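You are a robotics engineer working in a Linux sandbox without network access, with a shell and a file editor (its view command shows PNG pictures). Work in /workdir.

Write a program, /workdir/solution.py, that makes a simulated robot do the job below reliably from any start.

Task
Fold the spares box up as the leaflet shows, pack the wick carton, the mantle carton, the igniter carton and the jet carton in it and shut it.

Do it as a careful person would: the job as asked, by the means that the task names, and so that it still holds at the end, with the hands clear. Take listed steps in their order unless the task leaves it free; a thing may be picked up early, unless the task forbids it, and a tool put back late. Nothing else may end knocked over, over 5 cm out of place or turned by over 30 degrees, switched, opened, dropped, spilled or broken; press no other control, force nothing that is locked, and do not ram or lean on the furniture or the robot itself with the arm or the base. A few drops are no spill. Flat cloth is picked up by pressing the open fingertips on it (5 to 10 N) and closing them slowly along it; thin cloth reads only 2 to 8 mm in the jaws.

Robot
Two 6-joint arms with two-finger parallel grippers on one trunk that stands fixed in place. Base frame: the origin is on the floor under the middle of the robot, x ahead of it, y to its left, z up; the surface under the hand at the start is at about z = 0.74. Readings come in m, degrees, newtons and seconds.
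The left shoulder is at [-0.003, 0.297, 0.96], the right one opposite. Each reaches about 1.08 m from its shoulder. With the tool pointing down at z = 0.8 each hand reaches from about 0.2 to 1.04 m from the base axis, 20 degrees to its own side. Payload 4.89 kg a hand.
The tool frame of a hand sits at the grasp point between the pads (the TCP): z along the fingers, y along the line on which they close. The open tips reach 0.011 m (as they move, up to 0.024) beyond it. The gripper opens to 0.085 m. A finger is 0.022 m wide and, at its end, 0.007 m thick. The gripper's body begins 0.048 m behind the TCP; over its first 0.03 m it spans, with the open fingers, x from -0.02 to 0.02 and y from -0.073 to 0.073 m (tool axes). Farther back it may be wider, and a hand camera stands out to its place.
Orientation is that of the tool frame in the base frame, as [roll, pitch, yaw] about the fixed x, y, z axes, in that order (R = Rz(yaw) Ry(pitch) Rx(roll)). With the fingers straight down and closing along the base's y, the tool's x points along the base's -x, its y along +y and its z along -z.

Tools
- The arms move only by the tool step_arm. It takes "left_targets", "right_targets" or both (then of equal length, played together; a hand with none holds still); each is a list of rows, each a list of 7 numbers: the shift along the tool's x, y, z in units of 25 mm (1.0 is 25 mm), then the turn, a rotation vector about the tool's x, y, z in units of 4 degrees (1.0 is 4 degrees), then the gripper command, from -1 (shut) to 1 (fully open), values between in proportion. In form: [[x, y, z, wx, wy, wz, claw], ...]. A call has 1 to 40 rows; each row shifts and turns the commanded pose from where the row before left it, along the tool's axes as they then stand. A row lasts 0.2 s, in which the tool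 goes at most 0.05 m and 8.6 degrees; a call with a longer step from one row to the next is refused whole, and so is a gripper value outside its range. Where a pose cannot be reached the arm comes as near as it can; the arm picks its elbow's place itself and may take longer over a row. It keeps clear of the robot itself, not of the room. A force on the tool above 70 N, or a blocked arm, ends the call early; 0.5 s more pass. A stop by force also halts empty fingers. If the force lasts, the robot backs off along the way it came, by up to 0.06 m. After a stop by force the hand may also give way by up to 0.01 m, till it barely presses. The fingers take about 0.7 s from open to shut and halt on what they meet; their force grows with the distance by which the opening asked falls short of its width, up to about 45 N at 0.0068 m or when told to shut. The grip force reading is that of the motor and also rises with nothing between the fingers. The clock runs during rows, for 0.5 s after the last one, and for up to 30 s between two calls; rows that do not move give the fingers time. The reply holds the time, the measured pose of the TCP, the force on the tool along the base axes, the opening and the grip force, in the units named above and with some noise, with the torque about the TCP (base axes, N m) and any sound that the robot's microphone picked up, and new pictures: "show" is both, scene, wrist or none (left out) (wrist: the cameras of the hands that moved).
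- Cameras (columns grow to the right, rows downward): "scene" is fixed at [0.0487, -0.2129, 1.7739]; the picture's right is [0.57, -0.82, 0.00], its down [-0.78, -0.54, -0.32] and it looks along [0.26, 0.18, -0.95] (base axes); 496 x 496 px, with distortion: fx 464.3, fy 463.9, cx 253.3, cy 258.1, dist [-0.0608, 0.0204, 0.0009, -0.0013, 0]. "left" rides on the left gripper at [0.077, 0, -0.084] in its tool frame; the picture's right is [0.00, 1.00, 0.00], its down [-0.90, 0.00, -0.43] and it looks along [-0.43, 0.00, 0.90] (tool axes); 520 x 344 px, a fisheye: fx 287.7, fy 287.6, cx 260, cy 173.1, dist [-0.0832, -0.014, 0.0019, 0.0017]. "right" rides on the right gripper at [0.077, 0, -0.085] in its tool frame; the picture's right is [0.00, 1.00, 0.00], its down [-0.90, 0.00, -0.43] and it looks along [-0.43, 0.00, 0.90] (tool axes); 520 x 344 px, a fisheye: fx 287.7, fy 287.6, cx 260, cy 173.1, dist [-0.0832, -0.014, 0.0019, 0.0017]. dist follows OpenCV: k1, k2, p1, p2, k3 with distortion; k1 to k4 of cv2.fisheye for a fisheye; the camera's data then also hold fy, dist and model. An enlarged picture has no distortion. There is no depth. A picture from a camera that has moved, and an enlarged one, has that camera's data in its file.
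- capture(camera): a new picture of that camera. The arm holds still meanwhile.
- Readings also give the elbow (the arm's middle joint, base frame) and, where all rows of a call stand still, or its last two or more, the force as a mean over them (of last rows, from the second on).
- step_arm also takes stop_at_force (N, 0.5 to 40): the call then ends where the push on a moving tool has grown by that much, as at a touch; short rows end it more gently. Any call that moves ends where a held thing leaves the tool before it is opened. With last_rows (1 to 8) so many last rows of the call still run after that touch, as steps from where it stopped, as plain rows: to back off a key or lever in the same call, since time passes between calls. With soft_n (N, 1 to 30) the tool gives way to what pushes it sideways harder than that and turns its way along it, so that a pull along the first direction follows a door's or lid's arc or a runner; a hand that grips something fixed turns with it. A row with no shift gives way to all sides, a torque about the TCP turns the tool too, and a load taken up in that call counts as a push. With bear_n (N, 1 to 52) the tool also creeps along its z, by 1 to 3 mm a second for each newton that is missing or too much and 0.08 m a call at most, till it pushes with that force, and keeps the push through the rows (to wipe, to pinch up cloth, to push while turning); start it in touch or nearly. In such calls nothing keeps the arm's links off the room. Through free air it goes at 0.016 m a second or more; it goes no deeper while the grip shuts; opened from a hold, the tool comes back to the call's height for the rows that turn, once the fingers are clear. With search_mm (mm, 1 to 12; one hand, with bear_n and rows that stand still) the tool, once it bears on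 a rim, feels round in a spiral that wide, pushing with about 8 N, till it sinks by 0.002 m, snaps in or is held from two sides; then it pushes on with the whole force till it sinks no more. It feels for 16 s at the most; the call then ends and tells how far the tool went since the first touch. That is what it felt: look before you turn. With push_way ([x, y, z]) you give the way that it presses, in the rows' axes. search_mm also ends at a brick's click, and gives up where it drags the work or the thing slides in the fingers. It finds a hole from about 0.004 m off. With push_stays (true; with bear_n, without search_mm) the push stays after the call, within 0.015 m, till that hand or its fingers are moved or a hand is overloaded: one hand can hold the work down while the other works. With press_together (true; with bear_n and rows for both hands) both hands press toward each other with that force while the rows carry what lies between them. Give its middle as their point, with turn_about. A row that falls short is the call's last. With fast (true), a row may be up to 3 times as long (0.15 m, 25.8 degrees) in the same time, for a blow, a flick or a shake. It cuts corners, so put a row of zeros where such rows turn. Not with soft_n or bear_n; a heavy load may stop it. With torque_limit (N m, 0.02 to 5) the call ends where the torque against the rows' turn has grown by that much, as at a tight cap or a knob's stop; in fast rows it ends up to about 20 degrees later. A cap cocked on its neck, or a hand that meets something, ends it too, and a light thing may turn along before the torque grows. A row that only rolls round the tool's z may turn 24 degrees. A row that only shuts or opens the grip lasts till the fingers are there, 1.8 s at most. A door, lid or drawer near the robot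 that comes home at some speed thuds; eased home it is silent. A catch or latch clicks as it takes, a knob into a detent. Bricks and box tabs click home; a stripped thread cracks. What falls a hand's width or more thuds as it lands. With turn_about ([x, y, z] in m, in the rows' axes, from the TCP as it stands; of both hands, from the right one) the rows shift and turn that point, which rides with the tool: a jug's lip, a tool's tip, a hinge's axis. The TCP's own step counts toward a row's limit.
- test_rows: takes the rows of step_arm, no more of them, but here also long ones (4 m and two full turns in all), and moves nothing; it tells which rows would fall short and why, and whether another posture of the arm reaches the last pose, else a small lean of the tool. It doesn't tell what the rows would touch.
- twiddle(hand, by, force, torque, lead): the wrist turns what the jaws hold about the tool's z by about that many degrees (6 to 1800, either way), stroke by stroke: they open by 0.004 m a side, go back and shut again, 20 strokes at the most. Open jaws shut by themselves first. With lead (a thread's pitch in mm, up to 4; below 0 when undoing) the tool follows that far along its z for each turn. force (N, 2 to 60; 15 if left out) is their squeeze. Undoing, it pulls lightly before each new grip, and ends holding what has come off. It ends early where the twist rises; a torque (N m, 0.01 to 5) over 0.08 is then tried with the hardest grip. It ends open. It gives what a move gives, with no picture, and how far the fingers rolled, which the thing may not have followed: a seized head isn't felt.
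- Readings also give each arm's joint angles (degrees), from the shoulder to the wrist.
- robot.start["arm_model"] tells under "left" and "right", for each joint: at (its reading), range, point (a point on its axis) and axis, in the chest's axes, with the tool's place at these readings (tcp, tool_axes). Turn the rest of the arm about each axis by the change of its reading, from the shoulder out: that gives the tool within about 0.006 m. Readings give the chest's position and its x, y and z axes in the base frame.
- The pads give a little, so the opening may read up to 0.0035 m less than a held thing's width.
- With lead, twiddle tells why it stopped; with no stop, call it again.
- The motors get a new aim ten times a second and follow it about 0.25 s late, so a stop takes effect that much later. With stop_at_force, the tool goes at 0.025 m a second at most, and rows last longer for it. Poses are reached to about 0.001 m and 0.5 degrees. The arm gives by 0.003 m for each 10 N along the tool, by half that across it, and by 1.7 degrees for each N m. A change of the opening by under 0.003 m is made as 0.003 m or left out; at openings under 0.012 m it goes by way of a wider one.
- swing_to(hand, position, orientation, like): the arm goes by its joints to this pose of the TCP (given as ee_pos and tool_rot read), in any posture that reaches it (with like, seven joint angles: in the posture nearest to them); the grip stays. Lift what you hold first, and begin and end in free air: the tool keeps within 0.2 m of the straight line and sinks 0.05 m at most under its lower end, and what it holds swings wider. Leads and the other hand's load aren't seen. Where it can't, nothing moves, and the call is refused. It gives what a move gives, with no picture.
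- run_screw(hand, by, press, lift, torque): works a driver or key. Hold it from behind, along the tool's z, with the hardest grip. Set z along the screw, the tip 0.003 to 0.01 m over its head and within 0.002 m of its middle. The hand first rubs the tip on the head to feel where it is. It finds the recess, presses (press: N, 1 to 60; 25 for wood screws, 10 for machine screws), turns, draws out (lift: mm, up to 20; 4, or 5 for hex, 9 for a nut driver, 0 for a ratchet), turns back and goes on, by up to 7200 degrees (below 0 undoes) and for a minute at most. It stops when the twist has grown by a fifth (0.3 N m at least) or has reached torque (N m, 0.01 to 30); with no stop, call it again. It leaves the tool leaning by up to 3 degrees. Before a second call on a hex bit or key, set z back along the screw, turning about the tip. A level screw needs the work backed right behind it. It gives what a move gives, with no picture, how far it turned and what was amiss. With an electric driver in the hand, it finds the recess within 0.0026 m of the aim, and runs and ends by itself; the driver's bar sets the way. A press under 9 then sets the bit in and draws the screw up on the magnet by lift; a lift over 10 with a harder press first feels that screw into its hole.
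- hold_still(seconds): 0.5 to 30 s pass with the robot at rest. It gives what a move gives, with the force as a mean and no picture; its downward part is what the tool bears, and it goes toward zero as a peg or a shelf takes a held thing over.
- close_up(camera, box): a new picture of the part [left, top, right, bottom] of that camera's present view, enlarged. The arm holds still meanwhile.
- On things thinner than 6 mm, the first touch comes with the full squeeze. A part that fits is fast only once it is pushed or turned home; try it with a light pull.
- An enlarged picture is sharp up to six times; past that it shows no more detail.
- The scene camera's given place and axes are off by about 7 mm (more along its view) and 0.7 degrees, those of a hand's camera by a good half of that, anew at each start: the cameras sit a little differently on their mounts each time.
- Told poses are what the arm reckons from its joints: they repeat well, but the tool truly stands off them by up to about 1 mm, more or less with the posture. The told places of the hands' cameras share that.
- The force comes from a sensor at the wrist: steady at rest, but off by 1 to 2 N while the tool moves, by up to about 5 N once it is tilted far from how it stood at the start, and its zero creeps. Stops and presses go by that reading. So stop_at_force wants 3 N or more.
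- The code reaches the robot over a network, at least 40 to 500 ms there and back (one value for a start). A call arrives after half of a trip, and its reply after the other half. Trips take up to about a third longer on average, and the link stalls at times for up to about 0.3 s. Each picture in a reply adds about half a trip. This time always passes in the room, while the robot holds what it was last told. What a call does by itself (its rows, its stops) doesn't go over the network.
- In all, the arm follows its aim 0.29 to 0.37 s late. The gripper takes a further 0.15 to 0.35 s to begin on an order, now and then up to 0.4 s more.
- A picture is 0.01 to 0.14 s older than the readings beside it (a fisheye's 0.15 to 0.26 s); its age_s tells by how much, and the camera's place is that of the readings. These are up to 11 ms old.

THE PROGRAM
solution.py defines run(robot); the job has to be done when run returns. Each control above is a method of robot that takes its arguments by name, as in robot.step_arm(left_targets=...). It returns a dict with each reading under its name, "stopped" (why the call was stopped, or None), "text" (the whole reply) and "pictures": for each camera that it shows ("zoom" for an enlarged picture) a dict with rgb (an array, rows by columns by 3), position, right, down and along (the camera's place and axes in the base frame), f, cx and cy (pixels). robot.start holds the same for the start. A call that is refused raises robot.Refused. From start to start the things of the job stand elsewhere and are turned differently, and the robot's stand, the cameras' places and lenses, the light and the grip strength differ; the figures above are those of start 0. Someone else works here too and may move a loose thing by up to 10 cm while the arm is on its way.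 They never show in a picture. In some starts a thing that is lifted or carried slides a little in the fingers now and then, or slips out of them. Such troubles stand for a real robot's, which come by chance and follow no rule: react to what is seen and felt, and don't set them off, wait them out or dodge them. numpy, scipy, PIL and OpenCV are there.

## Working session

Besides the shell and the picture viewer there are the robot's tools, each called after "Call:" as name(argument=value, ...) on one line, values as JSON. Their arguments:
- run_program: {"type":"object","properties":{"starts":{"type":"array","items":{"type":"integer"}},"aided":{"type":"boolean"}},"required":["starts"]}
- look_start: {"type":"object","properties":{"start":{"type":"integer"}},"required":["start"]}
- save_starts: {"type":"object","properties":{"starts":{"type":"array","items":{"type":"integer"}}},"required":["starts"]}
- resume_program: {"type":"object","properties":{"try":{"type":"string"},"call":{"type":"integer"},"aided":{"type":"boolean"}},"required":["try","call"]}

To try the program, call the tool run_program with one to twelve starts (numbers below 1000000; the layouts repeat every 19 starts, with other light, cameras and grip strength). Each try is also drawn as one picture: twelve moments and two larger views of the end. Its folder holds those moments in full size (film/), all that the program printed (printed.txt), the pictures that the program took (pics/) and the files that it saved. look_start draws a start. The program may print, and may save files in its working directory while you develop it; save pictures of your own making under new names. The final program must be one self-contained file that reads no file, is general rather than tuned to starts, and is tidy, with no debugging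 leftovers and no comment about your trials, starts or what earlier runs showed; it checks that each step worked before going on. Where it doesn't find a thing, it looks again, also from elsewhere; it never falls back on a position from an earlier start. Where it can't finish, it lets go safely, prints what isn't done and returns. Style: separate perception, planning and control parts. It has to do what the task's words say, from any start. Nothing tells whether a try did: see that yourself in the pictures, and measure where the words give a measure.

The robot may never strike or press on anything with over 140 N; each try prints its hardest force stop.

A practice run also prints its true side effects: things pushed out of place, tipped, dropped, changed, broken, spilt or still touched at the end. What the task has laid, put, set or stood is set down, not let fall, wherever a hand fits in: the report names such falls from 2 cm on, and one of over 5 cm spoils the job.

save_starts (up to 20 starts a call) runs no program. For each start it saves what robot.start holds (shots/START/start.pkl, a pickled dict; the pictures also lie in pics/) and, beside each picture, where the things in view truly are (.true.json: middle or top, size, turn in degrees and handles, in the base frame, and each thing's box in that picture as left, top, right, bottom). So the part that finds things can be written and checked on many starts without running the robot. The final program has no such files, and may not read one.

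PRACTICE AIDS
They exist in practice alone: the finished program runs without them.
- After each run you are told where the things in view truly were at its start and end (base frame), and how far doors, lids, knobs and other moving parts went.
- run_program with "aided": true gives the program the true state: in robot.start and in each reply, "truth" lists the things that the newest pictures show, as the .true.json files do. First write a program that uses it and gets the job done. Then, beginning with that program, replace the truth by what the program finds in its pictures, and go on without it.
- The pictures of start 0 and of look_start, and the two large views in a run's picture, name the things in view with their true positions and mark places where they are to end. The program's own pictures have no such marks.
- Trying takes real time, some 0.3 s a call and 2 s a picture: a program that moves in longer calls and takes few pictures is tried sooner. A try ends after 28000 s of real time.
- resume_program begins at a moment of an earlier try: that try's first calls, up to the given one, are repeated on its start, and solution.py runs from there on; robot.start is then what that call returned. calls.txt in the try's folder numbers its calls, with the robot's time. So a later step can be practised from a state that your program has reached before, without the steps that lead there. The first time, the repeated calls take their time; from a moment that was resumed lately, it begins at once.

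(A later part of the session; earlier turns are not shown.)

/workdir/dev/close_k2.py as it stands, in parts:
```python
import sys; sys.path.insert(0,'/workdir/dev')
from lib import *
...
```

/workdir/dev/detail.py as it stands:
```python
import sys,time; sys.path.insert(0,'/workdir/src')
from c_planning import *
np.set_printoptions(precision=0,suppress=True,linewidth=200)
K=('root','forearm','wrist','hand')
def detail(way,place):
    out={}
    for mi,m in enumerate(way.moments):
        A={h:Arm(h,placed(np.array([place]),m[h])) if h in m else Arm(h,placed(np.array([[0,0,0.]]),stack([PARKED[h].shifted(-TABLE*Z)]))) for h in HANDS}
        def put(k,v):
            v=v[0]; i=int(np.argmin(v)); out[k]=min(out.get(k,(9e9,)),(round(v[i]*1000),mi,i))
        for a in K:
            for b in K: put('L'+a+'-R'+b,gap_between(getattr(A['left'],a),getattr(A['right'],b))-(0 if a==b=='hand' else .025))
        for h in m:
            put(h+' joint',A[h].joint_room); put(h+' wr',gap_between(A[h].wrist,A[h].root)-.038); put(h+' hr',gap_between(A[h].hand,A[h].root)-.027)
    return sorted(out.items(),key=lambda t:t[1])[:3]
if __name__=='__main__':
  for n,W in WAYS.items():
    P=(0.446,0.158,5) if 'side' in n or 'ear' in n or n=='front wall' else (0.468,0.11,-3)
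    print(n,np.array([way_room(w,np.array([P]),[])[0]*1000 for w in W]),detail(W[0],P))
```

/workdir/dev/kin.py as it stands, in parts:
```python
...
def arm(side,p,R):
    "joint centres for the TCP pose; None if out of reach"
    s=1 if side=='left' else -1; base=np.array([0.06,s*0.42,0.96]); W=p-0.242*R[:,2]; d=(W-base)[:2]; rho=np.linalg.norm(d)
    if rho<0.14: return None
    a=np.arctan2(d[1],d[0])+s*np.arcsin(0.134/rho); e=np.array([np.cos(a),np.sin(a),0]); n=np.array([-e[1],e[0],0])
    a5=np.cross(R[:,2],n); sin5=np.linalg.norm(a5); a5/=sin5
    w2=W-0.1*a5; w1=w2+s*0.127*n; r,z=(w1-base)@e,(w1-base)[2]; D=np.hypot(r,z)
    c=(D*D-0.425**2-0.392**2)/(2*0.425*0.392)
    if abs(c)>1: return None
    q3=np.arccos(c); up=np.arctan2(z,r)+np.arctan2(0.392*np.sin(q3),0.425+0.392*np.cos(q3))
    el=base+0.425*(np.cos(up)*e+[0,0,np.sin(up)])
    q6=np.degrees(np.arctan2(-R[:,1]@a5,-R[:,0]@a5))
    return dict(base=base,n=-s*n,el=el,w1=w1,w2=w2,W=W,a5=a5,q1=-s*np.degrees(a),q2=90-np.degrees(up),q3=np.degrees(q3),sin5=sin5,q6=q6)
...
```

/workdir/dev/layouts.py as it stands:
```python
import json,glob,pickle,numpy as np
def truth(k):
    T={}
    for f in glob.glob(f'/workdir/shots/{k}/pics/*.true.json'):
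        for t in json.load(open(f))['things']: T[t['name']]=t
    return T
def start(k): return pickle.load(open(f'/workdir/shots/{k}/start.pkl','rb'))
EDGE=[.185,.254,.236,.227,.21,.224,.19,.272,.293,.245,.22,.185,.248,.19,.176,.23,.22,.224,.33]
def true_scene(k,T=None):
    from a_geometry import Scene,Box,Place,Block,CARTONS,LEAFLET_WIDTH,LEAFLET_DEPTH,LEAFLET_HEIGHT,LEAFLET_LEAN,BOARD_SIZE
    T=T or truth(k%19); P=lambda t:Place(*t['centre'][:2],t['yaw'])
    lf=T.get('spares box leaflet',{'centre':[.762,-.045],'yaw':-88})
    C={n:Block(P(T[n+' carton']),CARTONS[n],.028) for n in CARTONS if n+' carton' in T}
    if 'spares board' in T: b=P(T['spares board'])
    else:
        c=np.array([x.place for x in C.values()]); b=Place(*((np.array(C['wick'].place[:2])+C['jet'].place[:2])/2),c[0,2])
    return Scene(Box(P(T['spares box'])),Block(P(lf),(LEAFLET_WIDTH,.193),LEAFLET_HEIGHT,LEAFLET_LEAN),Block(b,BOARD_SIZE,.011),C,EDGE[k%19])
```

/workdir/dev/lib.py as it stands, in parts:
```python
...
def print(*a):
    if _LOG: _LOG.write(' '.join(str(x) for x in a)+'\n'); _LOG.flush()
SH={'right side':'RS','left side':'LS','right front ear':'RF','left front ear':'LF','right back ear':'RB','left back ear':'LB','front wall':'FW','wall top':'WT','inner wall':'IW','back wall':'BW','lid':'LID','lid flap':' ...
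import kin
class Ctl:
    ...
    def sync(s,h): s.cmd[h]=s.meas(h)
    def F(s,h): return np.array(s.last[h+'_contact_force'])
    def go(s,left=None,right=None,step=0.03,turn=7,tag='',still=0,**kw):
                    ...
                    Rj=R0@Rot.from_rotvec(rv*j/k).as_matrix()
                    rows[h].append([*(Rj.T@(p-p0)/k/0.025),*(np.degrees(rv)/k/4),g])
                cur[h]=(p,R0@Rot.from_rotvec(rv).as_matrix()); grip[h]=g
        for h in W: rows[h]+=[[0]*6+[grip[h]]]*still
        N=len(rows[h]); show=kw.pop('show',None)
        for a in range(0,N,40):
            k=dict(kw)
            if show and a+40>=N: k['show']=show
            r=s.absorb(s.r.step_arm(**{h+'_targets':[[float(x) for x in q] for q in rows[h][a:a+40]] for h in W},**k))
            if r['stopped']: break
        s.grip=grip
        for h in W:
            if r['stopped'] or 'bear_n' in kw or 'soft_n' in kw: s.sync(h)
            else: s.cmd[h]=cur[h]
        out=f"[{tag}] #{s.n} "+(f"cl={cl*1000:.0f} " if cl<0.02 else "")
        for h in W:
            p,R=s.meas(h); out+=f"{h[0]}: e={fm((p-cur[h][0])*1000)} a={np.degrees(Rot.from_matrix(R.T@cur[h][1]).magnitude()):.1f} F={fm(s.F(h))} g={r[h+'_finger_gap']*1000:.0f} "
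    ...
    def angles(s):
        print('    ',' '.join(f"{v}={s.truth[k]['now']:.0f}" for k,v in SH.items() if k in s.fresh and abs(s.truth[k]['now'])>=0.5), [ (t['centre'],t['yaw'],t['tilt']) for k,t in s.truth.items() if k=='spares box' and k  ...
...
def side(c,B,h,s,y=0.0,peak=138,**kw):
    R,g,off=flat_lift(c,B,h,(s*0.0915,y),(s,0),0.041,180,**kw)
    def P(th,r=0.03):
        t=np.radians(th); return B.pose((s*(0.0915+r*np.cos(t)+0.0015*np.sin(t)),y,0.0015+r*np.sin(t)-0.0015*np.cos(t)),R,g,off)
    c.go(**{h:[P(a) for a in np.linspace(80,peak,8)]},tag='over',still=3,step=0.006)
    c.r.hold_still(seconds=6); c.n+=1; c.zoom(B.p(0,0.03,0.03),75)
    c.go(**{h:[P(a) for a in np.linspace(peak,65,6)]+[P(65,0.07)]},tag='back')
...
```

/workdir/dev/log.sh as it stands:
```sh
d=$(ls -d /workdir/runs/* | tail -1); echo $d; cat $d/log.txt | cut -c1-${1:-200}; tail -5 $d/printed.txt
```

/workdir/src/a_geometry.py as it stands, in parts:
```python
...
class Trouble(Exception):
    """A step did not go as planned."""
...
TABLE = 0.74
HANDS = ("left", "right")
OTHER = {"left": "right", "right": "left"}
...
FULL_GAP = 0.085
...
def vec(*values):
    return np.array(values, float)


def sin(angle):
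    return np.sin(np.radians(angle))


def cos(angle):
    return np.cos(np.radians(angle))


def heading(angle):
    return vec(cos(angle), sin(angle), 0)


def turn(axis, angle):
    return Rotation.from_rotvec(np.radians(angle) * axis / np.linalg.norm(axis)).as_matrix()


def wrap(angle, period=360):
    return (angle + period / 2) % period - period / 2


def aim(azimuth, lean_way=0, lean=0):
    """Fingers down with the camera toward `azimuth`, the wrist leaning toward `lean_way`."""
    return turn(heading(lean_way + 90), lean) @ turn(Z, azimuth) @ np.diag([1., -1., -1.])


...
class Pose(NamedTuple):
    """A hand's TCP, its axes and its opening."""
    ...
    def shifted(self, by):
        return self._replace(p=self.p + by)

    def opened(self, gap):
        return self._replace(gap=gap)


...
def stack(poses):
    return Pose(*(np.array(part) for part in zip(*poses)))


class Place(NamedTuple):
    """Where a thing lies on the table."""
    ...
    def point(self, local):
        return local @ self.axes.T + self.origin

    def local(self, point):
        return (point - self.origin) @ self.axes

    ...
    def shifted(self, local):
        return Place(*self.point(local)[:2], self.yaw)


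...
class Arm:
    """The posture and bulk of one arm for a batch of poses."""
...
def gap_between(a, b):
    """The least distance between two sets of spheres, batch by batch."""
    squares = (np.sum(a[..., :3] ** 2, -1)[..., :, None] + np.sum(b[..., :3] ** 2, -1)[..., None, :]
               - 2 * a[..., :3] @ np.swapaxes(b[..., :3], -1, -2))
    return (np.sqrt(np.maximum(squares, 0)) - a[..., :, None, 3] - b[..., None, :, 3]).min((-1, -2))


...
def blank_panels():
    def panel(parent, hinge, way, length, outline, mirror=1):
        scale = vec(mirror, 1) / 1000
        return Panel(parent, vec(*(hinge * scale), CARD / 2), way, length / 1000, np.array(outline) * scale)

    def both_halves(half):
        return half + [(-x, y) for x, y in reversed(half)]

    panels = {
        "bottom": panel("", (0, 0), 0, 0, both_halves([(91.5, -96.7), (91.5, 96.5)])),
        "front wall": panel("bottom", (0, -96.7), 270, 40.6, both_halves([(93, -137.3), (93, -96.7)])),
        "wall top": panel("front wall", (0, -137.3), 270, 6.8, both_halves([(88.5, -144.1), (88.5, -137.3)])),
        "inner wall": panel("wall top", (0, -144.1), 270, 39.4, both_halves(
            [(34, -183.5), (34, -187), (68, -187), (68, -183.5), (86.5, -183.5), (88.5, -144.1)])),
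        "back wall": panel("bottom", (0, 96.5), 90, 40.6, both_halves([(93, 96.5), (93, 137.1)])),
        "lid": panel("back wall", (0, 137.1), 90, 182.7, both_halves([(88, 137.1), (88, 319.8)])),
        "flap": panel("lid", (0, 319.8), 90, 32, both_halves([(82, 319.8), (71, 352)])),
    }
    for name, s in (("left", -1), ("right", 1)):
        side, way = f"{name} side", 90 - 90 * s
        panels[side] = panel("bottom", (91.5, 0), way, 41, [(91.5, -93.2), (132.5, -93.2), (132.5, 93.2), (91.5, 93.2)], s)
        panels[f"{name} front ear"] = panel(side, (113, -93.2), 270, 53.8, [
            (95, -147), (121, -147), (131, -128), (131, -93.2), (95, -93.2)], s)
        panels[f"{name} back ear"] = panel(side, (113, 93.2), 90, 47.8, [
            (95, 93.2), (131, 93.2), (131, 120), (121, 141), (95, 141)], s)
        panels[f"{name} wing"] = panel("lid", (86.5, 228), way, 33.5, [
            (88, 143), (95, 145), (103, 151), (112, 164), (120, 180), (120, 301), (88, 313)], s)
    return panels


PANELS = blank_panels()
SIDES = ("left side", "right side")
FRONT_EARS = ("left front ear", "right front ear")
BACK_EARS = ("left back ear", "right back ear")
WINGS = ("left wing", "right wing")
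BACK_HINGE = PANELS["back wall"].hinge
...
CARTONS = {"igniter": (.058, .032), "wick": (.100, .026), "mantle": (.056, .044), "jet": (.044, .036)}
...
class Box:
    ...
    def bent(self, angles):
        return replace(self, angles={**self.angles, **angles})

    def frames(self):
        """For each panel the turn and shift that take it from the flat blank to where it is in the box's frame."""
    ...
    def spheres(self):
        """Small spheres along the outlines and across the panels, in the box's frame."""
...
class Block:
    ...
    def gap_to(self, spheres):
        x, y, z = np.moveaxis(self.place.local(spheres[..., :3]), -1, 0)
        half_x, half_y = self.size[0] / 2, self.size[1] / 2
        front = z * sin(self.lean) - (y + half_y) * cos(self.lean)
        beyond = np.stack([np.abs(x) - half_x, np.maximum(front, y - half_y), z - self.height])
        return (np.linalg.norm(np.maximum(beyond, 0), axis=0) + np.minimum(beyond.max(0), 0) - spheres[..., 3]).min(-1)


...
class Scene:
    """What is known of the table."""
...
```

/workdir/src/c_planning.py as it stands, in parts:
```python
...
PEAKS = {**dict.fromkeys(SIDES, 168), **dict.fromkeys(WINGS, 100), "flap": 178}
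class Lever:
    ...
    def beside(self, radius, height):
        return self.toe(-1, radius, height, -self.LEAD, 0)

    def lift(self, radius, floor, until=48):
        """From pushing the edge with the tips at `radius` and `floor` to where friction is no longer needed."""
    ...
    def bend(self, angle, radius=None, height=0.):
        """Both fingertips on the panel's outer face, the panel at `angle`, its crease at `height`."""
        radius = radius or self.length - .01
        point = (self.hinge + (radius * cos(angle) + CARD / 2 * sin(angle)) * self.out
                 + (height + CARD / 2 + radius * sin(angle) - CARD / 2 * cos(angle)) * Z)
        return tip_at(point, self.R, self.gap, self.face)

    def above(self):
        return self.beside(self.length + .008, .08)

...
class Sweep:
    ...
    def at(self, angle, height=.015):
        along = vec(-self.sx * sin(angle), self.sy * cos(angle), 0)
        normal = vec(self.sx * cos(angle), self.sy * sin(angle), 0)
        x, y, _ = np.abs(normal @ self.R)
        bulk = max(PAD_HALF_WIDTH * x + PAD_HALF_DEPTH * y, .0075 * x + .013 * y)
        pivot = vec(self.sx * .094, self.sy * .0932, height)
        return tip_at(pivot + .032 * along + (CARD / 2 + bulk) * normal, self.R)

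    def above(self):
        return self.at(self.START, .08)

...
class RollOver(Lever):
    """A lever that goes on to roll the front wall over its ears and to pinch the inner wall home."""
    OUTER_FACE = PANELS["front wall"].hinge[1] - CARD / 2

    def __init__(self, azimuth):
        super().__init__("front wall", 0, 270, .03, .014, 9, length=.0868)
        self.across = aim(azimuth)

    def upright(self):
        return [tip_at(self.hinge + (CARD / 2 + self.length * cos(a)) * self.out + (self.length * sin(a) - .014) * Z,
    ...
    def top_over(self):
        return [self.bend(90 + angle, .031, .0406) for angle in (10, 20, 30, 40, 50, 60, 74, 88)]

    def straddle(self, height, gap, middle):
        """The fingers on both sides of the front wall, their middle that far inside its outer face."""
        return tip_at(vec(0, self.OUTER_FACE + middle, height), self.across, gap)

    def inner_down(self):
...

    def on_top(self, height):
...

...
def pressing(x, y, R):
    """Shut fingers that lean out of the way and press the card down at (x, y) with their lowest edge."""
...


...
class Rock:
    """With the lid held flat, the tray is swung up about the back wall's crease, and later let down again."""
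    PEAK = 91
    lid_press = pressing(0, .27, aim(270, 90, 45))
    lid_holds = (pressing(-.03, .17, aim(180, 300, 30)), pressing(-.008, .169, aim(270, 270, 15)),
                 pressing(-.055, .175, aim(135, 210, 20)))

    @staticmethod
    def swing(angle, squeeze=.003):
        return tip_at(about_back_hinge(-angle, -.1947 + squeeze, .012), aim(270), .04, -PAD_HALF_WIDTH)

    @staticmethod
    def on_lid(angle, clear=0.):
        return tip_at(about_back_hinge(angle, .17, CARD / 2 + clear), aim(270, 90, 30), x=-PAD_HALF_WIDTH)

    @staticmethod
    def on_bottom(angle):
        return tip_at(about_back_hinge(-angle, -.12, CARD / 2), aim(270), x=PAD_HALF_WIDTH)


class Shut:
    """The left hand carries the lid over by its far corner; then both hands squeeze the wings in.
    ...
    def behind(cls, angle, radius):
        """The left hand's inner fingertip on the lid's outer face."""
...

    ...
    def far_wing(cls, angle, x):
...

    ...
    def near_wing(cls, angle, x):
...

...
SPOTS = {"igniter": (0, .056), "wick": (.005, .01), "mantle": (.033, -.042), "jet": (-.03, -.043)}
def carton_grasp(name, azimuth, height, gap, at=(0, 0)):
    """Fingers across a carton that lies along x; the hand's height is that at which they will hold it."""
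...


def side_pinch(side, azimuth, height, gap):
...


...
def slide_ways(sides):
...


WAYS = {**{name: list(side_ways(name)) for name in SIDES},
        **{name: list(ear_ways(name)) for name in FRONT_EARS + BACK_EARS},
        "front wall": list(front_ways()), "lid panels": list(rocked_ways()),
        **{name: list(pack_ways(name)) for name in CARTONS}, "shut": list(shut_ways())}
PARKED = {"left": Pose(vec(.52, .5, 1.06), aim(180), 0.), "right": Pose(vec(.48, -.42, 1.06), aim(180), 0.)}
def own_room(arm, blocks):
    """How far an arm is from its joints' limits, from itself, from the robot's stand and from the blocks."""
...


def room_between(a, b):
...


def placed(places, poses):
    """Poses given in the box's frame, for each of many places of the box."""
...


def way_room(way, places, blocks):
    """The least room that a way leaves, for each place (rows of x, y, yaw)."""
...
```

View /workdir/v/a.png

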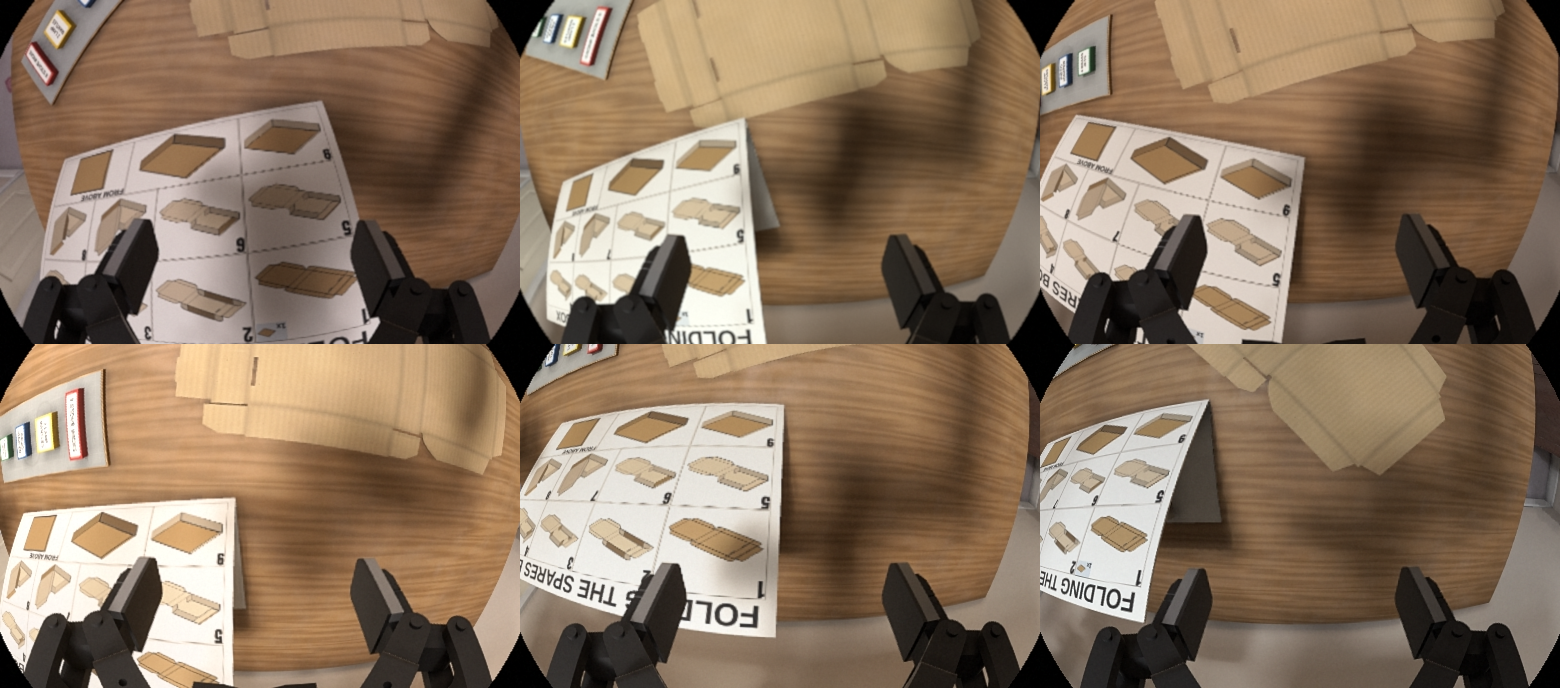

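```bash
cd /workdir/src; cat >> c_planning.py <<'E'


ENOUGH_ROOM, AMPLE_ROOM = .008, .025


def step_room(step, places, blocks):
    """The room that the best way to do a step leaves, for each place."""
    best = np.full(len(places), -np.inf)
    for way in WAYS[step]:
        tight = np.flatnonzero(best < AMPLE_ROOM)
        if len(tight):
            best[tight] = np.maximum(best[tight], way_room(way, places[tight], blocks))
    return best


def best_way(ways, places, blocks, held=None):
    """The first way with ample room at all the places, else the roomiest; a hold in use is kept if it will do."""
    rooms = np.array([way_room(way, np.array(places), blocks).min() for way in ways])
    keeps = np.array([held is not None and way.hold is not None and np.allclose(way.hold.R, held.R)
                      and np.allclose(way.hold.p, held.p) for way in ways])
    choice = np.argmax(np.minimum(rooms, AMPLE_ROOM) + keeps * (rooms > ENOUGH_ROOM))
    return ways[choice], rooms[choice]


def spheres_at(places, spheres):
    centres = placed(places, Pose(spheres[:, :3], np.eye(3)[None], 0.)).p
    return np.concatenate([centres, np.broadcast_to(spheres[:, 3:], centres.shape[:2] + (1,))], -1)


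def slide_room(scene, places, handles):
    """The room for sliding the box straight to each place by one of its raised sides, and for it to lie there."""
    here, blocks, card = np.array([scene.box.place]), scene.blocks(), scene.box.spheres()

    def clearance(at):
        return np.min([block.gap_to(spheres_at(at, card)) for block in blocks], 0)

    corners = spheres_at(places, np.array([(x, y, 0, 0) for x in (-.09, .09) for y in (-.095, .32)]))
    room = np.minimum(clearance(places) - .006, corners[..., 0].min(1) - scene.table_edge + .01)
    least = min(clearance(here)[0] - .001, .006)
    for share in (.1, .25, .5, .75):
        open_ = np.flatnonzero(room > 0)
        room[open_[clearance(here + share * (places[open_] - here)) < least]] = -1
    ways = [way for way in slide_ways(handles) if way_room(way, here, blocks)[0] > 0]
    best, open_ = np.full(len(places), -1.), np.flatnonzero(room > 0)
    for way in ways:
        open_ = open_[best[open_] < AMPLE_ROOM]
        best[open_] = np.maximum(best[open_], way_room(way, places[open_], blocks))
    return np.minimum(room, best)


def choose_place(scene, steps, handles):
    """A place near by to which the box can be slid and at which the steps have room; and that room."""
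    here, blocks, random = np.array(scene.box.place), scene.blocks(), np.random.default_rng(0)
    places = np.array(list(itertools.product(np.arange(.29, .63, .03), np.arange(0, .43, .035), range(-60, 31, 10))))
    kept, kept_room = np.empty((0, 3)), np.empty(0)
    for spread in (1, .5, .25, 0):
        room = slide_room(scene, places, handles)
        places, room = places[room > 0], room[room > 0]
        for step in steps:
            open_ = np.flatnonzero(room > -.02)
            room[open_] = np.minimum(room[open_], step_room(step, places[open_], blocks))
        kept, kept_room = np.r_[kept, places], np.r_[kept_room, room]
        if not len(kept):
            raise Trouble("the box cannot be slid anywhere")
        way_off = np.linalg.norm((kept - here) * vec(1, 1, .003), axis=1)
        order = np.argsort(.03 * way_off - np.minimum(kept_room, AMPLE_ROOM))[:6]
        kept, kept_room = kept[order], kept_room[order]
        places = np.repeat(kept, 20, 0) + random.normal(size=(20 * len(kept), 3)) * vec(.02, .02, 7) * spread
    return Place(*kept[0]), kept_room[0]


# ======================================================================================
# Planning, 3: moves through free air
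# ======================================================================================

def to_coordinates(hand, pose):
    """A pose as place, lean and azimuth, the azimuth counted the way the last joint can turn."""
    axis = np.cross(-Z, pose.R[:, 2])
    lean = axis / max(np.linalg.norm(axis), 1e-9) * np.arccos(np.clip(-pose.R[2, 2], -1, 1))
    upright = Rotation.from_rotvec(-lean).as_matrix() @ pose.R
    arm = Arm(hand, pose)
    rough = arm.plane + 180 + arm.roll
    return vec(*pose.p, *np.degrees(lean[:2]), rough + wrap(np.degrees(np.arctan2(upright[1, 0], upright[0, 0])) - rough))


def from_coordinates(rows, gap):
    lean = Rotation.from_rotvec(np.radians(np.c_[rows[:, 3:5], np.zeros(len(rows))]))
    R = (lean * Rotation.from_euler("z", rows[:, 5:], degrees=True)).as_matrix() @ np.diag([1., -1., -1.])
    return Pose(rows[:, :3], R, np.full(len(rows), gap))


def air_room(scene, hand, poses, other):
    """The room around a hand that moves freely, with the other hand at the pose `other`."""
    arm = Arm(hand, poses)
    front = np.concatenate([arm.hand, arm.wrist], -2)
    rooms = [own_room(arm, scene.blocks()), room_between(arm, Arm(OTHER[hand], other)),
             (front[..., 2] - front[..., 3]).min(-1) - TABLE - .03]
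    if scene.box:
        rooms.append(gap_between(front, spheres_at(np.array([scene.box.place]), scene.box.spheres())) - .025)
    return np.minimum.reduce(rooms)


def free_path(scene, hand, start, goal, other):
    """Poses that take a hand from start to goal clear of everything: the shortest way through a random roadmap."""
    ends = np.array([to_coordinates(hand, pose) for pose in (start, goal)])
    gap, weights, random = max(start.gap, goal.gap), vec(1, 1, 1, .002, .002, .001), np.random.default_rng(0)

    def room(rows):
        return air_room(scene, hand, from_coordinates(rows, gap), other)

    def between(a, b):
        count = int(np.max(np.abs(b - a) / vec(.025, .025, .025, 5, 5, 7))) + 1
        return a + (b - a) * np.arange(1, count + 1)[:, None] / count

    least = min(ENOUGH_ROOM, room(ends).min() - .001)
    if room(between(*ends)).min() > least:
        route = ends
    else:
        nodes = ends[0] + (ends[1] - ends[0]) * random.choice([0, .5, 1], (400, 1))
        nodes[:, :3] += random.normal(size=(400, 3)) * random.choice([.04, .1, .2], (400, 1))
        nodes[::2, 3:5] = 0
        nodes[::4, 5] = 180
        nodes = np.r_[ends, nodes[(room(nodes) > ENOUGH_ROOM) & (nodes[:, 2] < 1.25)][:80]]
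        costs = np.linalg.norm((nodes[:, None] - nodes) * weights, axis=-1) + .05
        queue, reached, route = [(0., 0., (0,))], set(), None
        while queue and route is None:
            _, cost, chain = heapq.heappop(queue)
            last = chain[-1]
            if last in reached or (last and room(between(nodes[chain[-2]], nodes[last])).min() <= least):
                continue
            reached.add(last)
            if last == 1:
                route = nodes[list(chain)]
            for node in set(range(len(nodes))) - reached:
                heapq.heappush(queue, (cost + costs[last, node] + costs[node, 1], cost + costs[last, node], chain + (node,)))
        if route is None:
            raise Trouble(f"no free way for the {hand} hand")
    poses = from_coordinates(np.concatenate([between(a, b) for a, b in zip(route, route[1:])]), goal.gap)
    return [Pose(*parts) for parts in zip(*poses)]


CAMERA_MOUNT = vec(.077, 0, -.084)
CAMERA_AXES = np.array([[0, 1, 0], [-.903, 0, -.43], [-.43, 0, .903]])
SIGHT_LINE = vec(-sin(15), 0, cos(15))


def viewpoint(target, azimuth, distance, tilt=15, gap=FULL_GAP):
    """A pose from which the hand's camera sees `target` clear of the fingers, looking down at `tilt`."""
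    R = aim(azimuth, azimuth, tilt - 15)
    return Pose(target - R @ (distance * SIGHT_LINE + CAMERA_MOUNT), R, gap)


def hidden_by(spheres, eye, points):
    """Which of the points lie behind one of the spheres, seen from `eye`."""
    rays = points - eye
    lengths = np.linalg.norm(rays, axis=-1, keepdims=True)
    centres = spheres[:, :3] - eye
    along = np.clip(rays / lengths @ centres.T, 0, lengths)
    squares = np.sum(centres ** 2, -1) - 2 * along * (rays / lengths @ centres.T) + along ** 2
    return (squares < spheres[:, 3] ** 2).any(-1)


def ranked_viewpoints(scene, hand, other, points, yaw, distance=.33):
    """Free poses from which a hand's camera sees the points, those that see the most first."""
    middle, blockers = (points.min(0) + points.max(0)) / 2, Arm(OTHER[hand], other).spheres
    poses = [viewpoint(middle + shift * heading(yaw + 90), yaw + azimuth, distance + more, tilt)
             for more in (0, .07) for tilt in (8, 25) for azimuth in (180, 215, 145, 270, 90) for shift in (0, -.08, .08)]
    scores = []
    for pose in poses:
        eye = pose.p + pose.R @ CAMERA_MOUNT
        x, y, z = CAMERA_AXES @ ((points - eye) @ pose.R).T
        seen = (np.abs(x) < z) & (y > -.6 * z) & (y < .22 * z) & ~hidden_by(blockers, eye, points)
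        scores.append(seen.mean())
    scores = np.array(scores) - np.linspace(0, .15, len(poses))
    free = air_room(scene, hand, stack(poses), other) > ENOUGH_ROOM
    return [poses[i] for i in np.argsort(-scores) if free[i]]
E
cat > d_control.py <<'E'
from c_planning import *  # DEV


# ======================================================================================
# Control: rows for the arms, and moves that go by the felt force
# ======================================================================================

class Hands:
    """Drives both hands through poses in the base frame and keeps track of what they were told."""
    ROWS_A_CALL = 40
    TURN_A_ROW = 7.5

    def __init__(self, robot):
        self.robot = robot
        self.reply = robot.hold_still(seconds=.5)
        self.aims = {hand: self.pose(hand) for hand in HANDS}
        self.holds = {}     # for a hand that presses the card down: the aim that gives its force
        self.sounds = ""

    def pose(self, hand):
        R = Rotation.from_euler("xyz", self.reply[hand + "_tool_rot"], degrees=True).as_matrix()
        return Pose(np.array(self.reply[hand + "_ee_pos"]), R, min(self.reply[hand + "_finger_gap"], FULL_GAP))

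    def force(self, hand):
        return np.array(self.reply[hand + "_contact_force"])

    def settle(self, hand):
        """Takes the measured pose for the told one. In free air this cancels the arm's small standing error."""
        self.aims[hand] = self.pose(hand).opened(self.aims[hand].gap)

    def wait(self, seconds):
        self.reply = self.robot.hold_still(seconds=seconds)

    def picture(self, camera):
        return self.robot.capture(camera=camera)["pictures"][camera]

    def rows(self, paths, step):
        """Rows through the paths' poses, and for each row the number of the pose that it heads for."""
        rows, heads_for, now = {hand: [] for hand in paths}, [], dict(self.aims)
        for i, goals in enumerate(zip(*paths.values())):
            legs = {hand: (goal.p - now[hand].p, Rotation.from_matrix(now[hand].R.T @ goal.R).as_rotvec())
                    for hand, goal in zip(paths, goals)}
            count = max(max(int(np.linalg.norm(shift) / step - 1e-6), int(np.degrees(np.linalg.norm(spin)) / self.TURN_A_ROW))
                        for shift, spin in legs.values()) + 1
            for (hand, (shift, spin)), goal in zip(legs.items(), goals):
                for j in range(count):
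                    R = now[hand].R @ Rotation.from_rotvec(spin * j / count).as_matrix()
                    row = [*(shift @ R / count / .025), *(np.degrees(spin) / count / 4), 2 * goal.gap / FULL_GAP - 1]
                    rows[hand].append([float(value) for value in row])
                now[hand] = goal
            heads_for += [i] * count
        return rows, heads_for

    def move(self, step=.03, rest=2, guard=None, **paths):
        """Goes through the poses given for each hand. With `guard` it stops at that force and returns True."""
        for _ in range(8):
            rows, heads_for = self.rows({hand: path + path[-1:] * rest for hand, path in paths.items()}, step)
            for first in range(0, len(heads_for), self.ROWS_A_CALL):
                part = {hand + "_targets": rows[hand][first:first + self.ROWS_A_CALL] for hand in rows}
                self.reply = self.robot.step_arm(**part, **({"stop_at_force": guard} if guard else {}))
                self.sounds += "".join(re.findall(r"heard:.*", self.reply["text"]))
                stop, short = self.reply["stopped"], "out of reach" in self.reply["text"]
                if stop or short:
                    break
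            self.aims.update({hand: path[-1] for hand, path in paths.items()})
            if not stop and not short:
                return False
            self.after_stop(HANDS if stop else paths, moving=paths)
            if short:
                raise Trouble("an arm fell short of its pose")
            if "held thing left" not in stop:
                if guard:
                    return True
                raise Trouble(stop)
            # Card that slides off an open finger is taken for a lost hold: go on from there.
            row = re.search(r"row (\d+)", stop)
            done = heads_for[min(first + int(row.group(1)), len(heads_for)) - 1] if row else 0
            paths = {hand: path[min(done, len(path) - 1):] for hand, path in paths.items()}
        raise Trouble("the move was stopped again and again")

    def after_stop(self, halted, moving):
        """A stop resets the arms' aims to where they stand, so a hand that held the card must press anew."""
        for hand in halted:
            self.settle(hand)
        for hand in set(halted) & set(self.holds) - set(moving):
            self.move(step=.004, **{hand: [self.holds[hand]]})

    def grip(self, hand, gap):
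        """Sets the opening and returns what it then measures."""
        self.move(rest=4, **{hand: [self.aims[hand].opened(gap)]})
        return self.reply[hand + "_finger_gap"]

    def approach(self, hand, *poses):
        """Goes carefully to a pose close to something, where no touch is expected."""
        if self.move(guard=7, **{hand: list(poses)}):
            raise Trouble(f"the {hand} hand met something on its way")
        self.settle(hand)

    def press(self, hand, pose, force):
        """Presses down with that force at the pose, without pushing sideways, and keeps on pressing."""
        self.move(**{hand: [pose.shifted(.05 * Z)]}, rest=0)
        self.approach(hand, pose.shifted(.006 * Z))
        zero, depth = self.force(hand), .003
        for _ in range(5):
            self.move(step=.003, rest=3, **{hand: [pose.shifted(-depth * Z)]})
            felt = self.force(hand) - zero
            if felt[2] > force - 3:
                self.holds[hand] = self.aims[hand].shifted(felt * vec(1, 1, 0) / 4500)
                self.move(**{hand: [self.holds[hand]]})
                return
            depth += min((force - felt[2]) / max(felt[2] / depth, 2000), .008)
        raise Trouble(f"the {hand} hand found nothing to press on")

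    def lift_off(self, hand, height):
        """Takes the load off a hand and raises it straight up by that much."""
        self.holds.pop(hand, None)
        here = self.pose(hand).opened(self.aims[hand].gap)
        self.move(**{hand: [here.shifted(.001 * Z), here.shifted(.006 * Z), here.shifted(height * Z)]})
        self.settle(hand)

    def lever_up(self, hand, lever, place, until=48):
        """Levers a flat panel up. Returns the box's place, corrected by where the edge was felt."""
        out, radius = place.axes @ lever.out, lever.length + .006

        def go(*poses, step=.004):
            self.move(step=step, **{hand: [place.pose(pose) for pose in poses]})
            return self.force(hand) - zero

        self.move(**{hand: [place.pose(lever.beside(radius, .03))]}, rest=0)
        self.approach(hand, place.pose(lever.beside(radius, .003)))
        zero = self.force(hand)
        felt = go(lever.beside(radius, -.0015))[2]
        floor = -.0015 + (felt - 1.5) / 2000 if felt > 1 else 0.
        radius = lever.length - .003
        for _ in range(8):
            felt = go(lever.beside(radius, floor)) @ (out - .4 * Z)
            if felt > lever.push - 1.5:
                break
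            radius -= np.clip((lever.push - felt) / 2400, .0005, .003)
        else:
            raise Trouble("the panel's edge was not felt")
        offset = (self.pose(hand).p - place.pose(lever.beside(lever.length, floor)).p) @ out
        if go(*lever.lift(radius, floor, until), step=.03) @ out < 1.5:
            raise Trouble("the panel's edge slipped off the finger")
        return place.shifted(offset * lever.out)
E
cat > e_job.py <<'E'
from d_control import *  # DEV
from b_perception import *  # DEV


# ======================================================================================
# The job
# ======================================================================================

class Job:
    TRIES = 3

    def __init__(self, robot):
        self.hands = Hands(robot)
        self.scene = Scene()
        self.eyes = Eyes()
        self.held = None    # the pose, in the box's frame, of the hand that holds the card down

    # ---------------------------------------------------------------- getting about

    @property
    def box(self):
        return self.scene.box

    def go(self, hand, poses, **options):
        """Moves a hand through poses given in the box's frame."""
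        return self.hands.move(**{hand: [self.box.place.pose(pose) for pose in poses]}, **options)

    def go_both(self, left, right, **options):
        place = self.box.place
        self.hands.move(left=[place.pose(pose) for pose in left], right=[place.pose(pose) for pose in right], **options)

    def travel(self, hand, goal):
        """Moves a hand through free air; the other hand makes way if it has to and may."""
        hands, other = self.hands, OTHER[hand]
        if other not in hands.holds and room_between(Arm(hand, goal), Arm(other, hands.pose(other))) < ENOUGH_ROOM:
            self.park(other)
        hands.move(step=.045, **{hand: free_path(self.scene, hand, hands.aims[hand], goal, hands.pose(other))})
        hands.settle(hand)

    def park(self, hand):
        hands = self.hands
        if np.linalg.norm(hands.aims[hand].p - PARKED[hand].p) > .01:
            self.rise(hand)
            path = free_path(self.scene, hand, hands.aims[hand], PARKED[hand], hands.pose(OTHER[hand]))
            hands.move(step=.045, **{hand: path})
            hands.settle(hand)

    def rise(self, hand):
        """Takes a hand straight up out of the work, if it is in it."""
        height = TABLE + .1 - self.hands.pose(hand).p[2]
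        if height > .01:
            self.hands.lift_off(hand, height)

    def hold(self, hand, pose, force):
        """Has a hand press the card down at a pose in the box's frame."""
        if hand in self.hands.holds and np.allclose(pose.p, self.held.p) and np.allclose(pose.R, self.held.R):
            return
        self.rise(hand)
        self.travel(hand, self.box.place.pose(pose.shifted(.08 * Z)))
        self.hands.press(hand, self.box.place.pose(pose), force)
        self.held = pose

    def let_go(self):
        for hand in list(self.hands.holds):
            self.rise(hand)
        self.held = None

    # ---------------------------------------------------------------- looking

    def view(self, hand, pose):
        self.travel(hand, pose)
        return self.eyes.view(hand, self.hands.picture(hand), {h: self.hands.pose(h) for h in HANDS})

    def look(self, hand, *panels):
        """Finds the box's place, and the angles of these panels, with a hand's camera."""
        other = OTHER[hand]
        self.rise(hand)
        if other not in self.hands.holds:
            self.park(other)
        points = self.box.place.point(self.box.spheres()[::3, :3])
        poses = ranked_viewpoints(self.scene, hand, self.hands.pose(other), points, self.box.place.yaw)
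        self.scene.box = self.eyes.fit_box(self.view(hand, poses[0]), self.box, panels)

    def survey(self):
        for hand in HANDS:
            self.hands.lift_off(hand, max(1.09 - self.hands.pose(hand).p[2], .01))
        self.park("left")
        views = [self.view("right", viewpoint(vec(x, y, TABLE), azimuth, .48, tilt))
                 for x, y, azimuth, tilt in ((.45, -.15, 180, 5), (.45, .1, 200, 5))]
        self.park("right")
        views += [self.view("left", viewpoint(vec(.45, .22, TABLE), 180, .48, 5))]
        self.eyes.survey(self.scene, views)
        for hand in HANDS:
            self.park(OTHER[hand])
            middle, views = self.box.place.point(vec(0, .06, 0)), []
            for azimuth, distance, tilt in ((180, .34, 5), (115, .36, 25), (270, .36, 25), (200, .3, 35)):
                pose = viewpoint(middle, azimuth, distance, tilt)
                if air_room(self.scene, hand, pose, PARKED[OTHER[hand]]) > ENOUGH_ROOM:
                    views.append(self.view(hand, pose))
            self.scene.box = self.eyes.calibrate(views, self.box)

    # ---------------------------------------------------------------- making room

    def raised_sides(self):
        return [side for side in SIDES if abs(self.box.angles[side] - 90) < 20]

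    def room_here(self, steps):
        return min(step_room(step, np.array([self.box.place]), self.scene.blocks())[0] for step in steps)

    def make_room(self, steps):
        """Slides the box, if the first of the steps needs it, to where all of them can be done."""
        for _ in range(3):
            if self.room_here(steps[:1]) > ENOUGH_ROOM or not self.raised_sides():
                break
            place, room = choose_place(self.scene, steps, self.raised_sides())
            if room < ENOUGH_ROOM and len(steps) > 1:
                place, room = choose_place(self.scene, steps[:1], self.raised_sides())
            if room < self.room_here(steps[:1]) + .002:
                break
            self.slide(place)

    def slide(self, place):
        """Slides the box over the table by a raised side."""
        way, _ = best_way(list(slide_ways(self.raised_sides())), [self.box.place, place], self.scene.blocks())
        hand, (side, azimuth) = way.hand, way.path
        self.let_go()
        self.look(hand)
        self.travel(hand, self.box.place.pose(side_pinch(side, azimuth, .08, .04)))
        self.hands.approach(hand, self.box.place.pose(side_pinch(side, azimuth, .01, .04)))
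        if not .0005 < self.hands.grip(hand, 0) < .008:
            raise Trouble("the side was not caught between the fingers")
        start, end = np.array(self.box.place), np.array(place)
        pinch = side_pinch(side, azimuth, .0105, 0)
        self.hands.move(step=.012, **{hand: [Place(*at).pose(pinch) for at in np.linspace(start, end, 15)]})
        self.scene.box = replace(self.box, place=place)
        self.hands.grip(hand, .03)
        self.look(hand)

    def prepare(self, step, force, later=()):
        """Gets the box to lie right and be held for a step, and takes a last look. Returns the way to do it."""
        self.make_room([step, *later])
        way, room = best_way(WAYS[step], [self.box.place], self.scene.blocks(), self.held)
        if room < -.003:
            raise Trouble(f"no room to work on the {step}")
        if way.hand in self.hands.holds:
            self.park(way.hand)
        before = self.held
        self.hold(OTHER[way.hand], way.hold, force)
        if self.held is not before:
            self.look(way.hand)
        return way

    # ---------------------------------------------------------------- folding

    def crease(self, hand, lever, peak, dwell):
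        """Levers a flat panel up and bends it past the angle at which it is to stay, as card springs back."""
        self.travel(hand, self.box.place.pose(lever.above()))
        self.scene.box = replace(self.box, place=self.hands.lever_up(hand, lever, self.box.place))
        self.go(hand, [lever.bend(angle) for angle in np.linspace(80, peak, 8)], step=.006)
        self.hands.wait(dwell)
        self.go(hand, [lever.bend(angle) for angle in np.linspace(peak, 58, 6)] + [lever.bend(58).shifted(.06 * Z)])

    def fold_side(self, name, later):
        way = self.prepare(name, 40, later)
        self.crease(way.hand, way.path, PEAKS[name], 6)
        ears = {name.replace("side", end): -35 for end in ("front ear", "back ear")}
        self.scene.box = self.box.bent({name: 90, **ears})
        self.look(way.hand, name, *ears)

    def fold_ear(self, name, later):
        way = self.prepare(name, 40 if name in FRONT_EARS else 20, later)
        hand, sweep = way.hand, way.path
        self.travel(hand, self.box.place.pose(sweep.above()))
        self.hands.approach(hand, self.box.place.pose(sweep.at(sweep.START)))
        self.go(hand, [sweep.at(angle) for angle in np.linspace(sweep.START + 10, sweep.PEAK, 20)])
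        self.hands.wait(4)
        self.go(hand, [sweep.at(angle) for angle in np.linspace(sweep.PEAK, 70, 6)] + [sweep.at(70, .08)])
        self.scene.box = self.box.bent({name: 84})
        self.look(hand, name, name.replace("front ear", "side").replace("back ear", "side"))

    def fold_front(self):
        way = self.prepare("front wall", 40)
        hand, roll = way.hand, way.path
        self.travel(hand, self.box.place.pose(roll.above()))
        self.scene.box = replace(self.box, place=self.hands.lever_up(hand, roll, self.box.place, until=50))
        self.go(hand, roll.upright() + roll.top_over(), step=.004)
        self.go(hand, roll.inner_down()[:1])
        self.go(hand, roll.inner_down()[1:], step=.004)
        self.go(hand, [roll.straddle(.009, .024, .0115)], step=.002, rest=5)
        for height, middle in ((.011, .0092), (.013, .0072), (.015, .0052), (.017, .0047)):
            self.go(hand, [roll.straddle(height, 0, middle)], step=.002, rest=1)
            if self.hands.pose(hand).gap < .012:
                break
        self.go(hand, [roll.straddle(.011, 0, .005)], step=.002)
        self.hands.grip(hand, .03)
        self.hands.lift_off(hand, .06)
        self.hands.grip(hand, 0)
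        self.hands.sounds = ""
        self.go(hand, [roll.on_top(.055)])
        self.go(hand, [roll.on_top(.03)], guard=24)
        self.scene.box = self.box.bent(dict.fromkeys(("front wall", "wall top", "inner wall") + FRONT_EARS + SIDES, 90))
        self.look(hand, "front wall")

    def fold_lid_panels(self):
        self.let_go()
        self.make_room(["lid panels"])
        way, room = best_way(WAYS["lid panels"], [self.box.place], self.scene.blocks())
        self.park("right")
        self.hold("left", Rock.lid_press, 25)
        self.look("right")
        self.travel("right", self.box.place.pose(Rock.swing(0, -.012).shifted(.08 * Z)))
        self.hands.approach("right", self.box.place.pose(Rock.swing(0, -.012)))
        self.go("right", [Rock.swing(0)], step=.004)
        self.go("right", [Rock.swing(angle) for angle in np.linspace(2, Rock.PEAK, 30)], step=.008)
        self.hands.wait(6)
        self.go("right", [Rock.swing(angle) for angle in range(85, 25, -5)] + [Rock.swing(30, -.04)], step=.008)
        self.scene.box = replace(self.box, rocked=True).bent({"back wall": 35})
        self.look("right", "back wall")
        self.hold("right", way.hold, 38)
        self.look("left")
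        for name, lever in way.path.items():
            self.crease("left", lever, PEAKS[name], 6 if name == "flap" else 1)
            self.scene.box = self.box.bent({name: 100 if name == "flap" else 50})
            self.look("left", name)
        self.travel("left", self.box.place.pose(Rock.on_lid(0, .08)))
        self.go("left", [Rock.on_lid(0, -.001)], step=.015)
        self.hands.lift_off("right", .15)
        self.held = None
        angle = self.box.angles["back wall"]
        self.hands.holds["left"] = self.hands.aims["left"]
        self.travel("right", self.box.place.pose(Rock.on_bottom(angle + 50)))
        self.go("right", [Rock.on_bottom(angle + 20), Rock.on_bottom(angle - 3)], step=.01)
        self.go_both([Rock.on_lid(a) for a in np.linspace(0, angle, 15)],
                     [Rock.on_bottom(a) for a in np.linspace(angle - 3, 0, 15)])
        self.go("left", [Rock.on_lid(a) for a in np.linspace(angle, angle + 20, 6)])
        self.scene.box = replace(self.box, rocked=False)
        self.hands.lift_off("left", .08)
        self.look("right", "back wall")

    # ---------------------------------------------------------------- packing and shutting

    def pack(self, name):
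        width = CARTONS[name][1]
        self.park("left")
        carton = self.scene.cartons[name].place
        view = self.view("right", viewpoint(carton.origin, 180, .22))
        carton = self.eyes.find_carton(view, name)
        azimuth = 180 + wrap(carton.yaw, 180) - carton.yaw
        del self.scene.cartons[name]
        self.travel("right", carton.pose(carton_grasp(name, azimuth, .08, width + .02)))
        self.hands.approach("right", carton.pose(carton_grasp(name, azimuth, .0135, width + .02)))
        gap = width - SQUEEZE[name]
        self.hands.grip("right", gap)
        self.hands.move(right=[carton.pose(carton_grasp(name, azimuth, .07, gap))])
        self.go("right", [carton_grasp(name, 180, .07, gap, SPOTS[name])])
        self.go("right", [carton_grasp(name, 180, .006, gap, SPOTS[name])], step=.015)
        self.hands.grip("right", width + .007)
        self.rise("right")

    def shut(self):
        self.make_room(["shut"])
        self.look("right", "back wall")
        hands, place = self.hands, self.box.place
        self.travel("right", place.pose(Shut.pinch(z=.1)))
        hands.approach("right", place.pose(Shut.pinch()))
        hands.grip("right", 0)
        hands.holds["right"] = hands.aims["right"]
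        carry = Shut.carry(self.box.angles["back wall"] - 7)
        self.travel("left", place.pose(carry[0].shifted(vec(0, .04, .1))))
        self.go("left", [carry[0].shifted(.04 * Y), carry[0].shifted(.02 * Y)])
        self.go("left", carry, step=.01)
        self.go("left", [Shut.behind(Shut.RIDGE, .1827), Shut.far_wing(Shut.RIDGE, Shut.WIDE)], step=.004)
        hands.holds = {"left": hands.aims["left"]}
        self.scene.box = self.box.bent({"back wall": 90, "lid": Shut.RIDGE - 90})
        hands.grip("right", .02)
        self.go("right", Shut.let_go())
        self.travel("right", place.pose(Shut.near_wing(Shut.RIDGE, .14).shifted(.04 * Z)))
        self.go("right", [Shut.near_wing(Shut.RIDGE, Shut.WIDE)], step=.01)
        hands.holds = {}
        for stations, step in (([(Shut.RIDGE, Shut.TIGHT)], .002), ([(Shut.ENTERED, Shut.TIGHT)], .004),
                               ([(Shut.ENTERED, Shut.WIDE)], .004)):
            self.go_both([Shut.far_wing(*s) for s in stations], [Shut.near_wing(*s) for s in stations], step=step)
        self.scene.box = self.box.bent({"lid": Shut.ENTERED - 90, **dict.fromkeys(WINGS, 90)})
        self.go("right", [Shut.near_wing(Shut.ENTERED, .15).shifted(.05 * Z)])
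        self.park("right")
        self.go("left", [Shut.behind(angle, .168) for angle in range(152, 190, 4)], guard=12)
        hands.wait(3)
        self.scene.box = self.box.bent({"lid": 90})
        self.hands.lift_off("left", .08)
        self.look("right", "lid")

    def steps(self):
        """The steps in the leaflet's order, each with its name."""
        yield "find the things", self.survey
        first, second = sorted(SIDES, key=lambda side: -self.room_here([side]))
        tray = [first, second, *BACK_EARS, *FRONT_EARS, "front wall"]
        for i, name in enumerate(tray[:-1]):
            fold = self.fold_side if name in SIDES else self.fold_ear
            yield f"fold the {name}", lambda: fold(name, tray[i + 1:])
        yield "fold the front wall", self.fold_front
        yield "fold the back wall, the wings and the flap", self.fold_lid_panels
        for name in CARTONS:
            yield f"pack the {name} carton", lambda: self.pack(name)
        yield "shut the lid", self.shut
        for hand in HANDS:
            self.park(hand)


SQUEEZE = {"igniter": .003, "wick": .0045, "mantle": .006, "jet": .02}


def run(robot):
    job = Job(robot)
    for name, step in job.steps():
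        step()
E
cat > b_perception.py <<'E'
from a_geometry import *  # DEV
class Eyes: pass
E
cat > /workdir/dev/harness.py <<'E'
"""Development wrapper: logs every call, saves pictures with the truth, checkpoints the job's state."""
import sys,os,pickle,time,traceback,glob,builtins
sys.path[:0]=['/workdir/src','/workdir/dev']
import e_job,d_control,c_planning
from e_job import *
import layouts
LOG=open('log.txt','a')
def log(*a): LOG.write(' '.join(str(x) for x in a)+'\n'); LOG.flush()
fm=lambda v,k=1:'('+','.join(f'{x*k:.1f}' for x in v)+')'
NAMES={'lid flap':'flap','left lid wing':'left wing','right lid wing':'right wing'}
SH={'right side':'RS','left side':'LS','right front ear':'RF','left front ear':'LF','right back ear':'RB','left back ear':'LB','front wall':'FW','wall top':'WT','inner wall':'IW','back wall':'BW','lid':'LID','flap':'FL','left wing':'LW','right wing':'RW'}
class Spy:
    def __init__(s,robot): s.r=robot; s.n=0; s.T={}; s.fresh={}; s.start=robot.start; s.Refused=robot.Refused; s.job=None; s.take(robot.start); s.clock=0
    def take(s,r):
        if r.get('truth'): s.fresh={t['name']:t for t in r['truth']}; s.T.update(s.fresh)
        s.clock=r.get('clock',0)
    def __getattr__(s,name):
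        def call(**kw):
            r=getattr(s.r,name)(**kw); s.n+=1; s.take(r)
            if name=='step_arm':
                fr=[f for f in traceback.extract_stack()[:-1] if 'src/' in f.filename and f.name not in('move','go','go_both','<lambda>')]
                o=f"#{s.n} "+'.'.join(f.name for f in fr[-2:])+f':{fr[-1].lineno}' if fr else f'#{s.n}'
                for h in HANDS:
                    F=np.array(r[h+'_contact_force'])
                    if h+'_targets' in kw:
                        p=np.array(r[h+'_ee_pos']); p=s.job.box.place.local(p) if s.job and s.job.box else p
                        o+=f" {h[0].upper()}[{len(kw[h+'_targets'])}] p={fm(p,1000)} F={fm(F)} g={r[h+'_finger_gap']*1000:.1f}/{r[h+'_grip_force']:.0f}"
                    elif np.linalg.norm(F)>6: o+=f" |{h[0]}F={fm(F)}"
                ex=[l[:150] for l in r['text'].split('\n') if l.startswith('heard') or 'out of reach' in l]
                log(o,(r['stopped'] or '')[:70],*ex)
            return r
        return call
def true_angles(T): return {NAMES.get(n[11:],n[11:]):t['now'] for n,t in T.items() if 'now' in t}
def true_box(spy,box):
    box=box.bent(true_angles(spy.fresh)); Fr=box.frames(); A=[];Q=[]
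    for n,t in spy.fresh.items():
        k=NAMES.get(n[11:],n[11:])
        if 'pivot' in t and (k in('back wall','lid','flap')+WINGS if box.rocked else True):
            R,tt=Fr[k]; A.append((R@PANELS[k].hinge+tt)[:2]); Q.append(t['pivot'][:2])
    if len(A)<3: return box
    A=np.array(A);Q=np.array(Q); a=A-A.mean(0);q=Q-Q.mean(0)
    yaw=np.degrees(np.arctan2((a[:,0]*q[:,1]-a[:,1]*q[:,0]).sum(),(a*q).sum()))
    return replace(box,place=Place(*(Q.mean(0)-turn(Z,yaw)[:2,:2]@A.mean(0)),yaw))
def show(b): return f"({b.place.x:.4f},{b.place.y:.4f},{b.place.yaw:.1f}) "+' '.join(f"{v}={b.angles[k]:.0f}" for k,v in SH.items() if abs(b.angles[k])>=.5)
def record(spy,hand,picture,poses):
    os.makedirs('views',exist_ok=True); b=spy.job.box
    d=dict(hand=hand,picture={**picture,'rgb':cv2.imencode('.png',picture['rgb'])[1]},poses={h:tuple(p) for h,p in poses.items()},truth=spy.fresh,step=spy.step,
           guess=b and (tuple(b.place),b.angles,b.rocked),caller=[f.name for f in traceback.extract_stack() if 'src/' in f.filename])
    pickle.dump(d,open(f'views/{spy.n:04d}.pkl','wb'))
class TruthEyes:
    def __init__(s,spy): s.spy=spy
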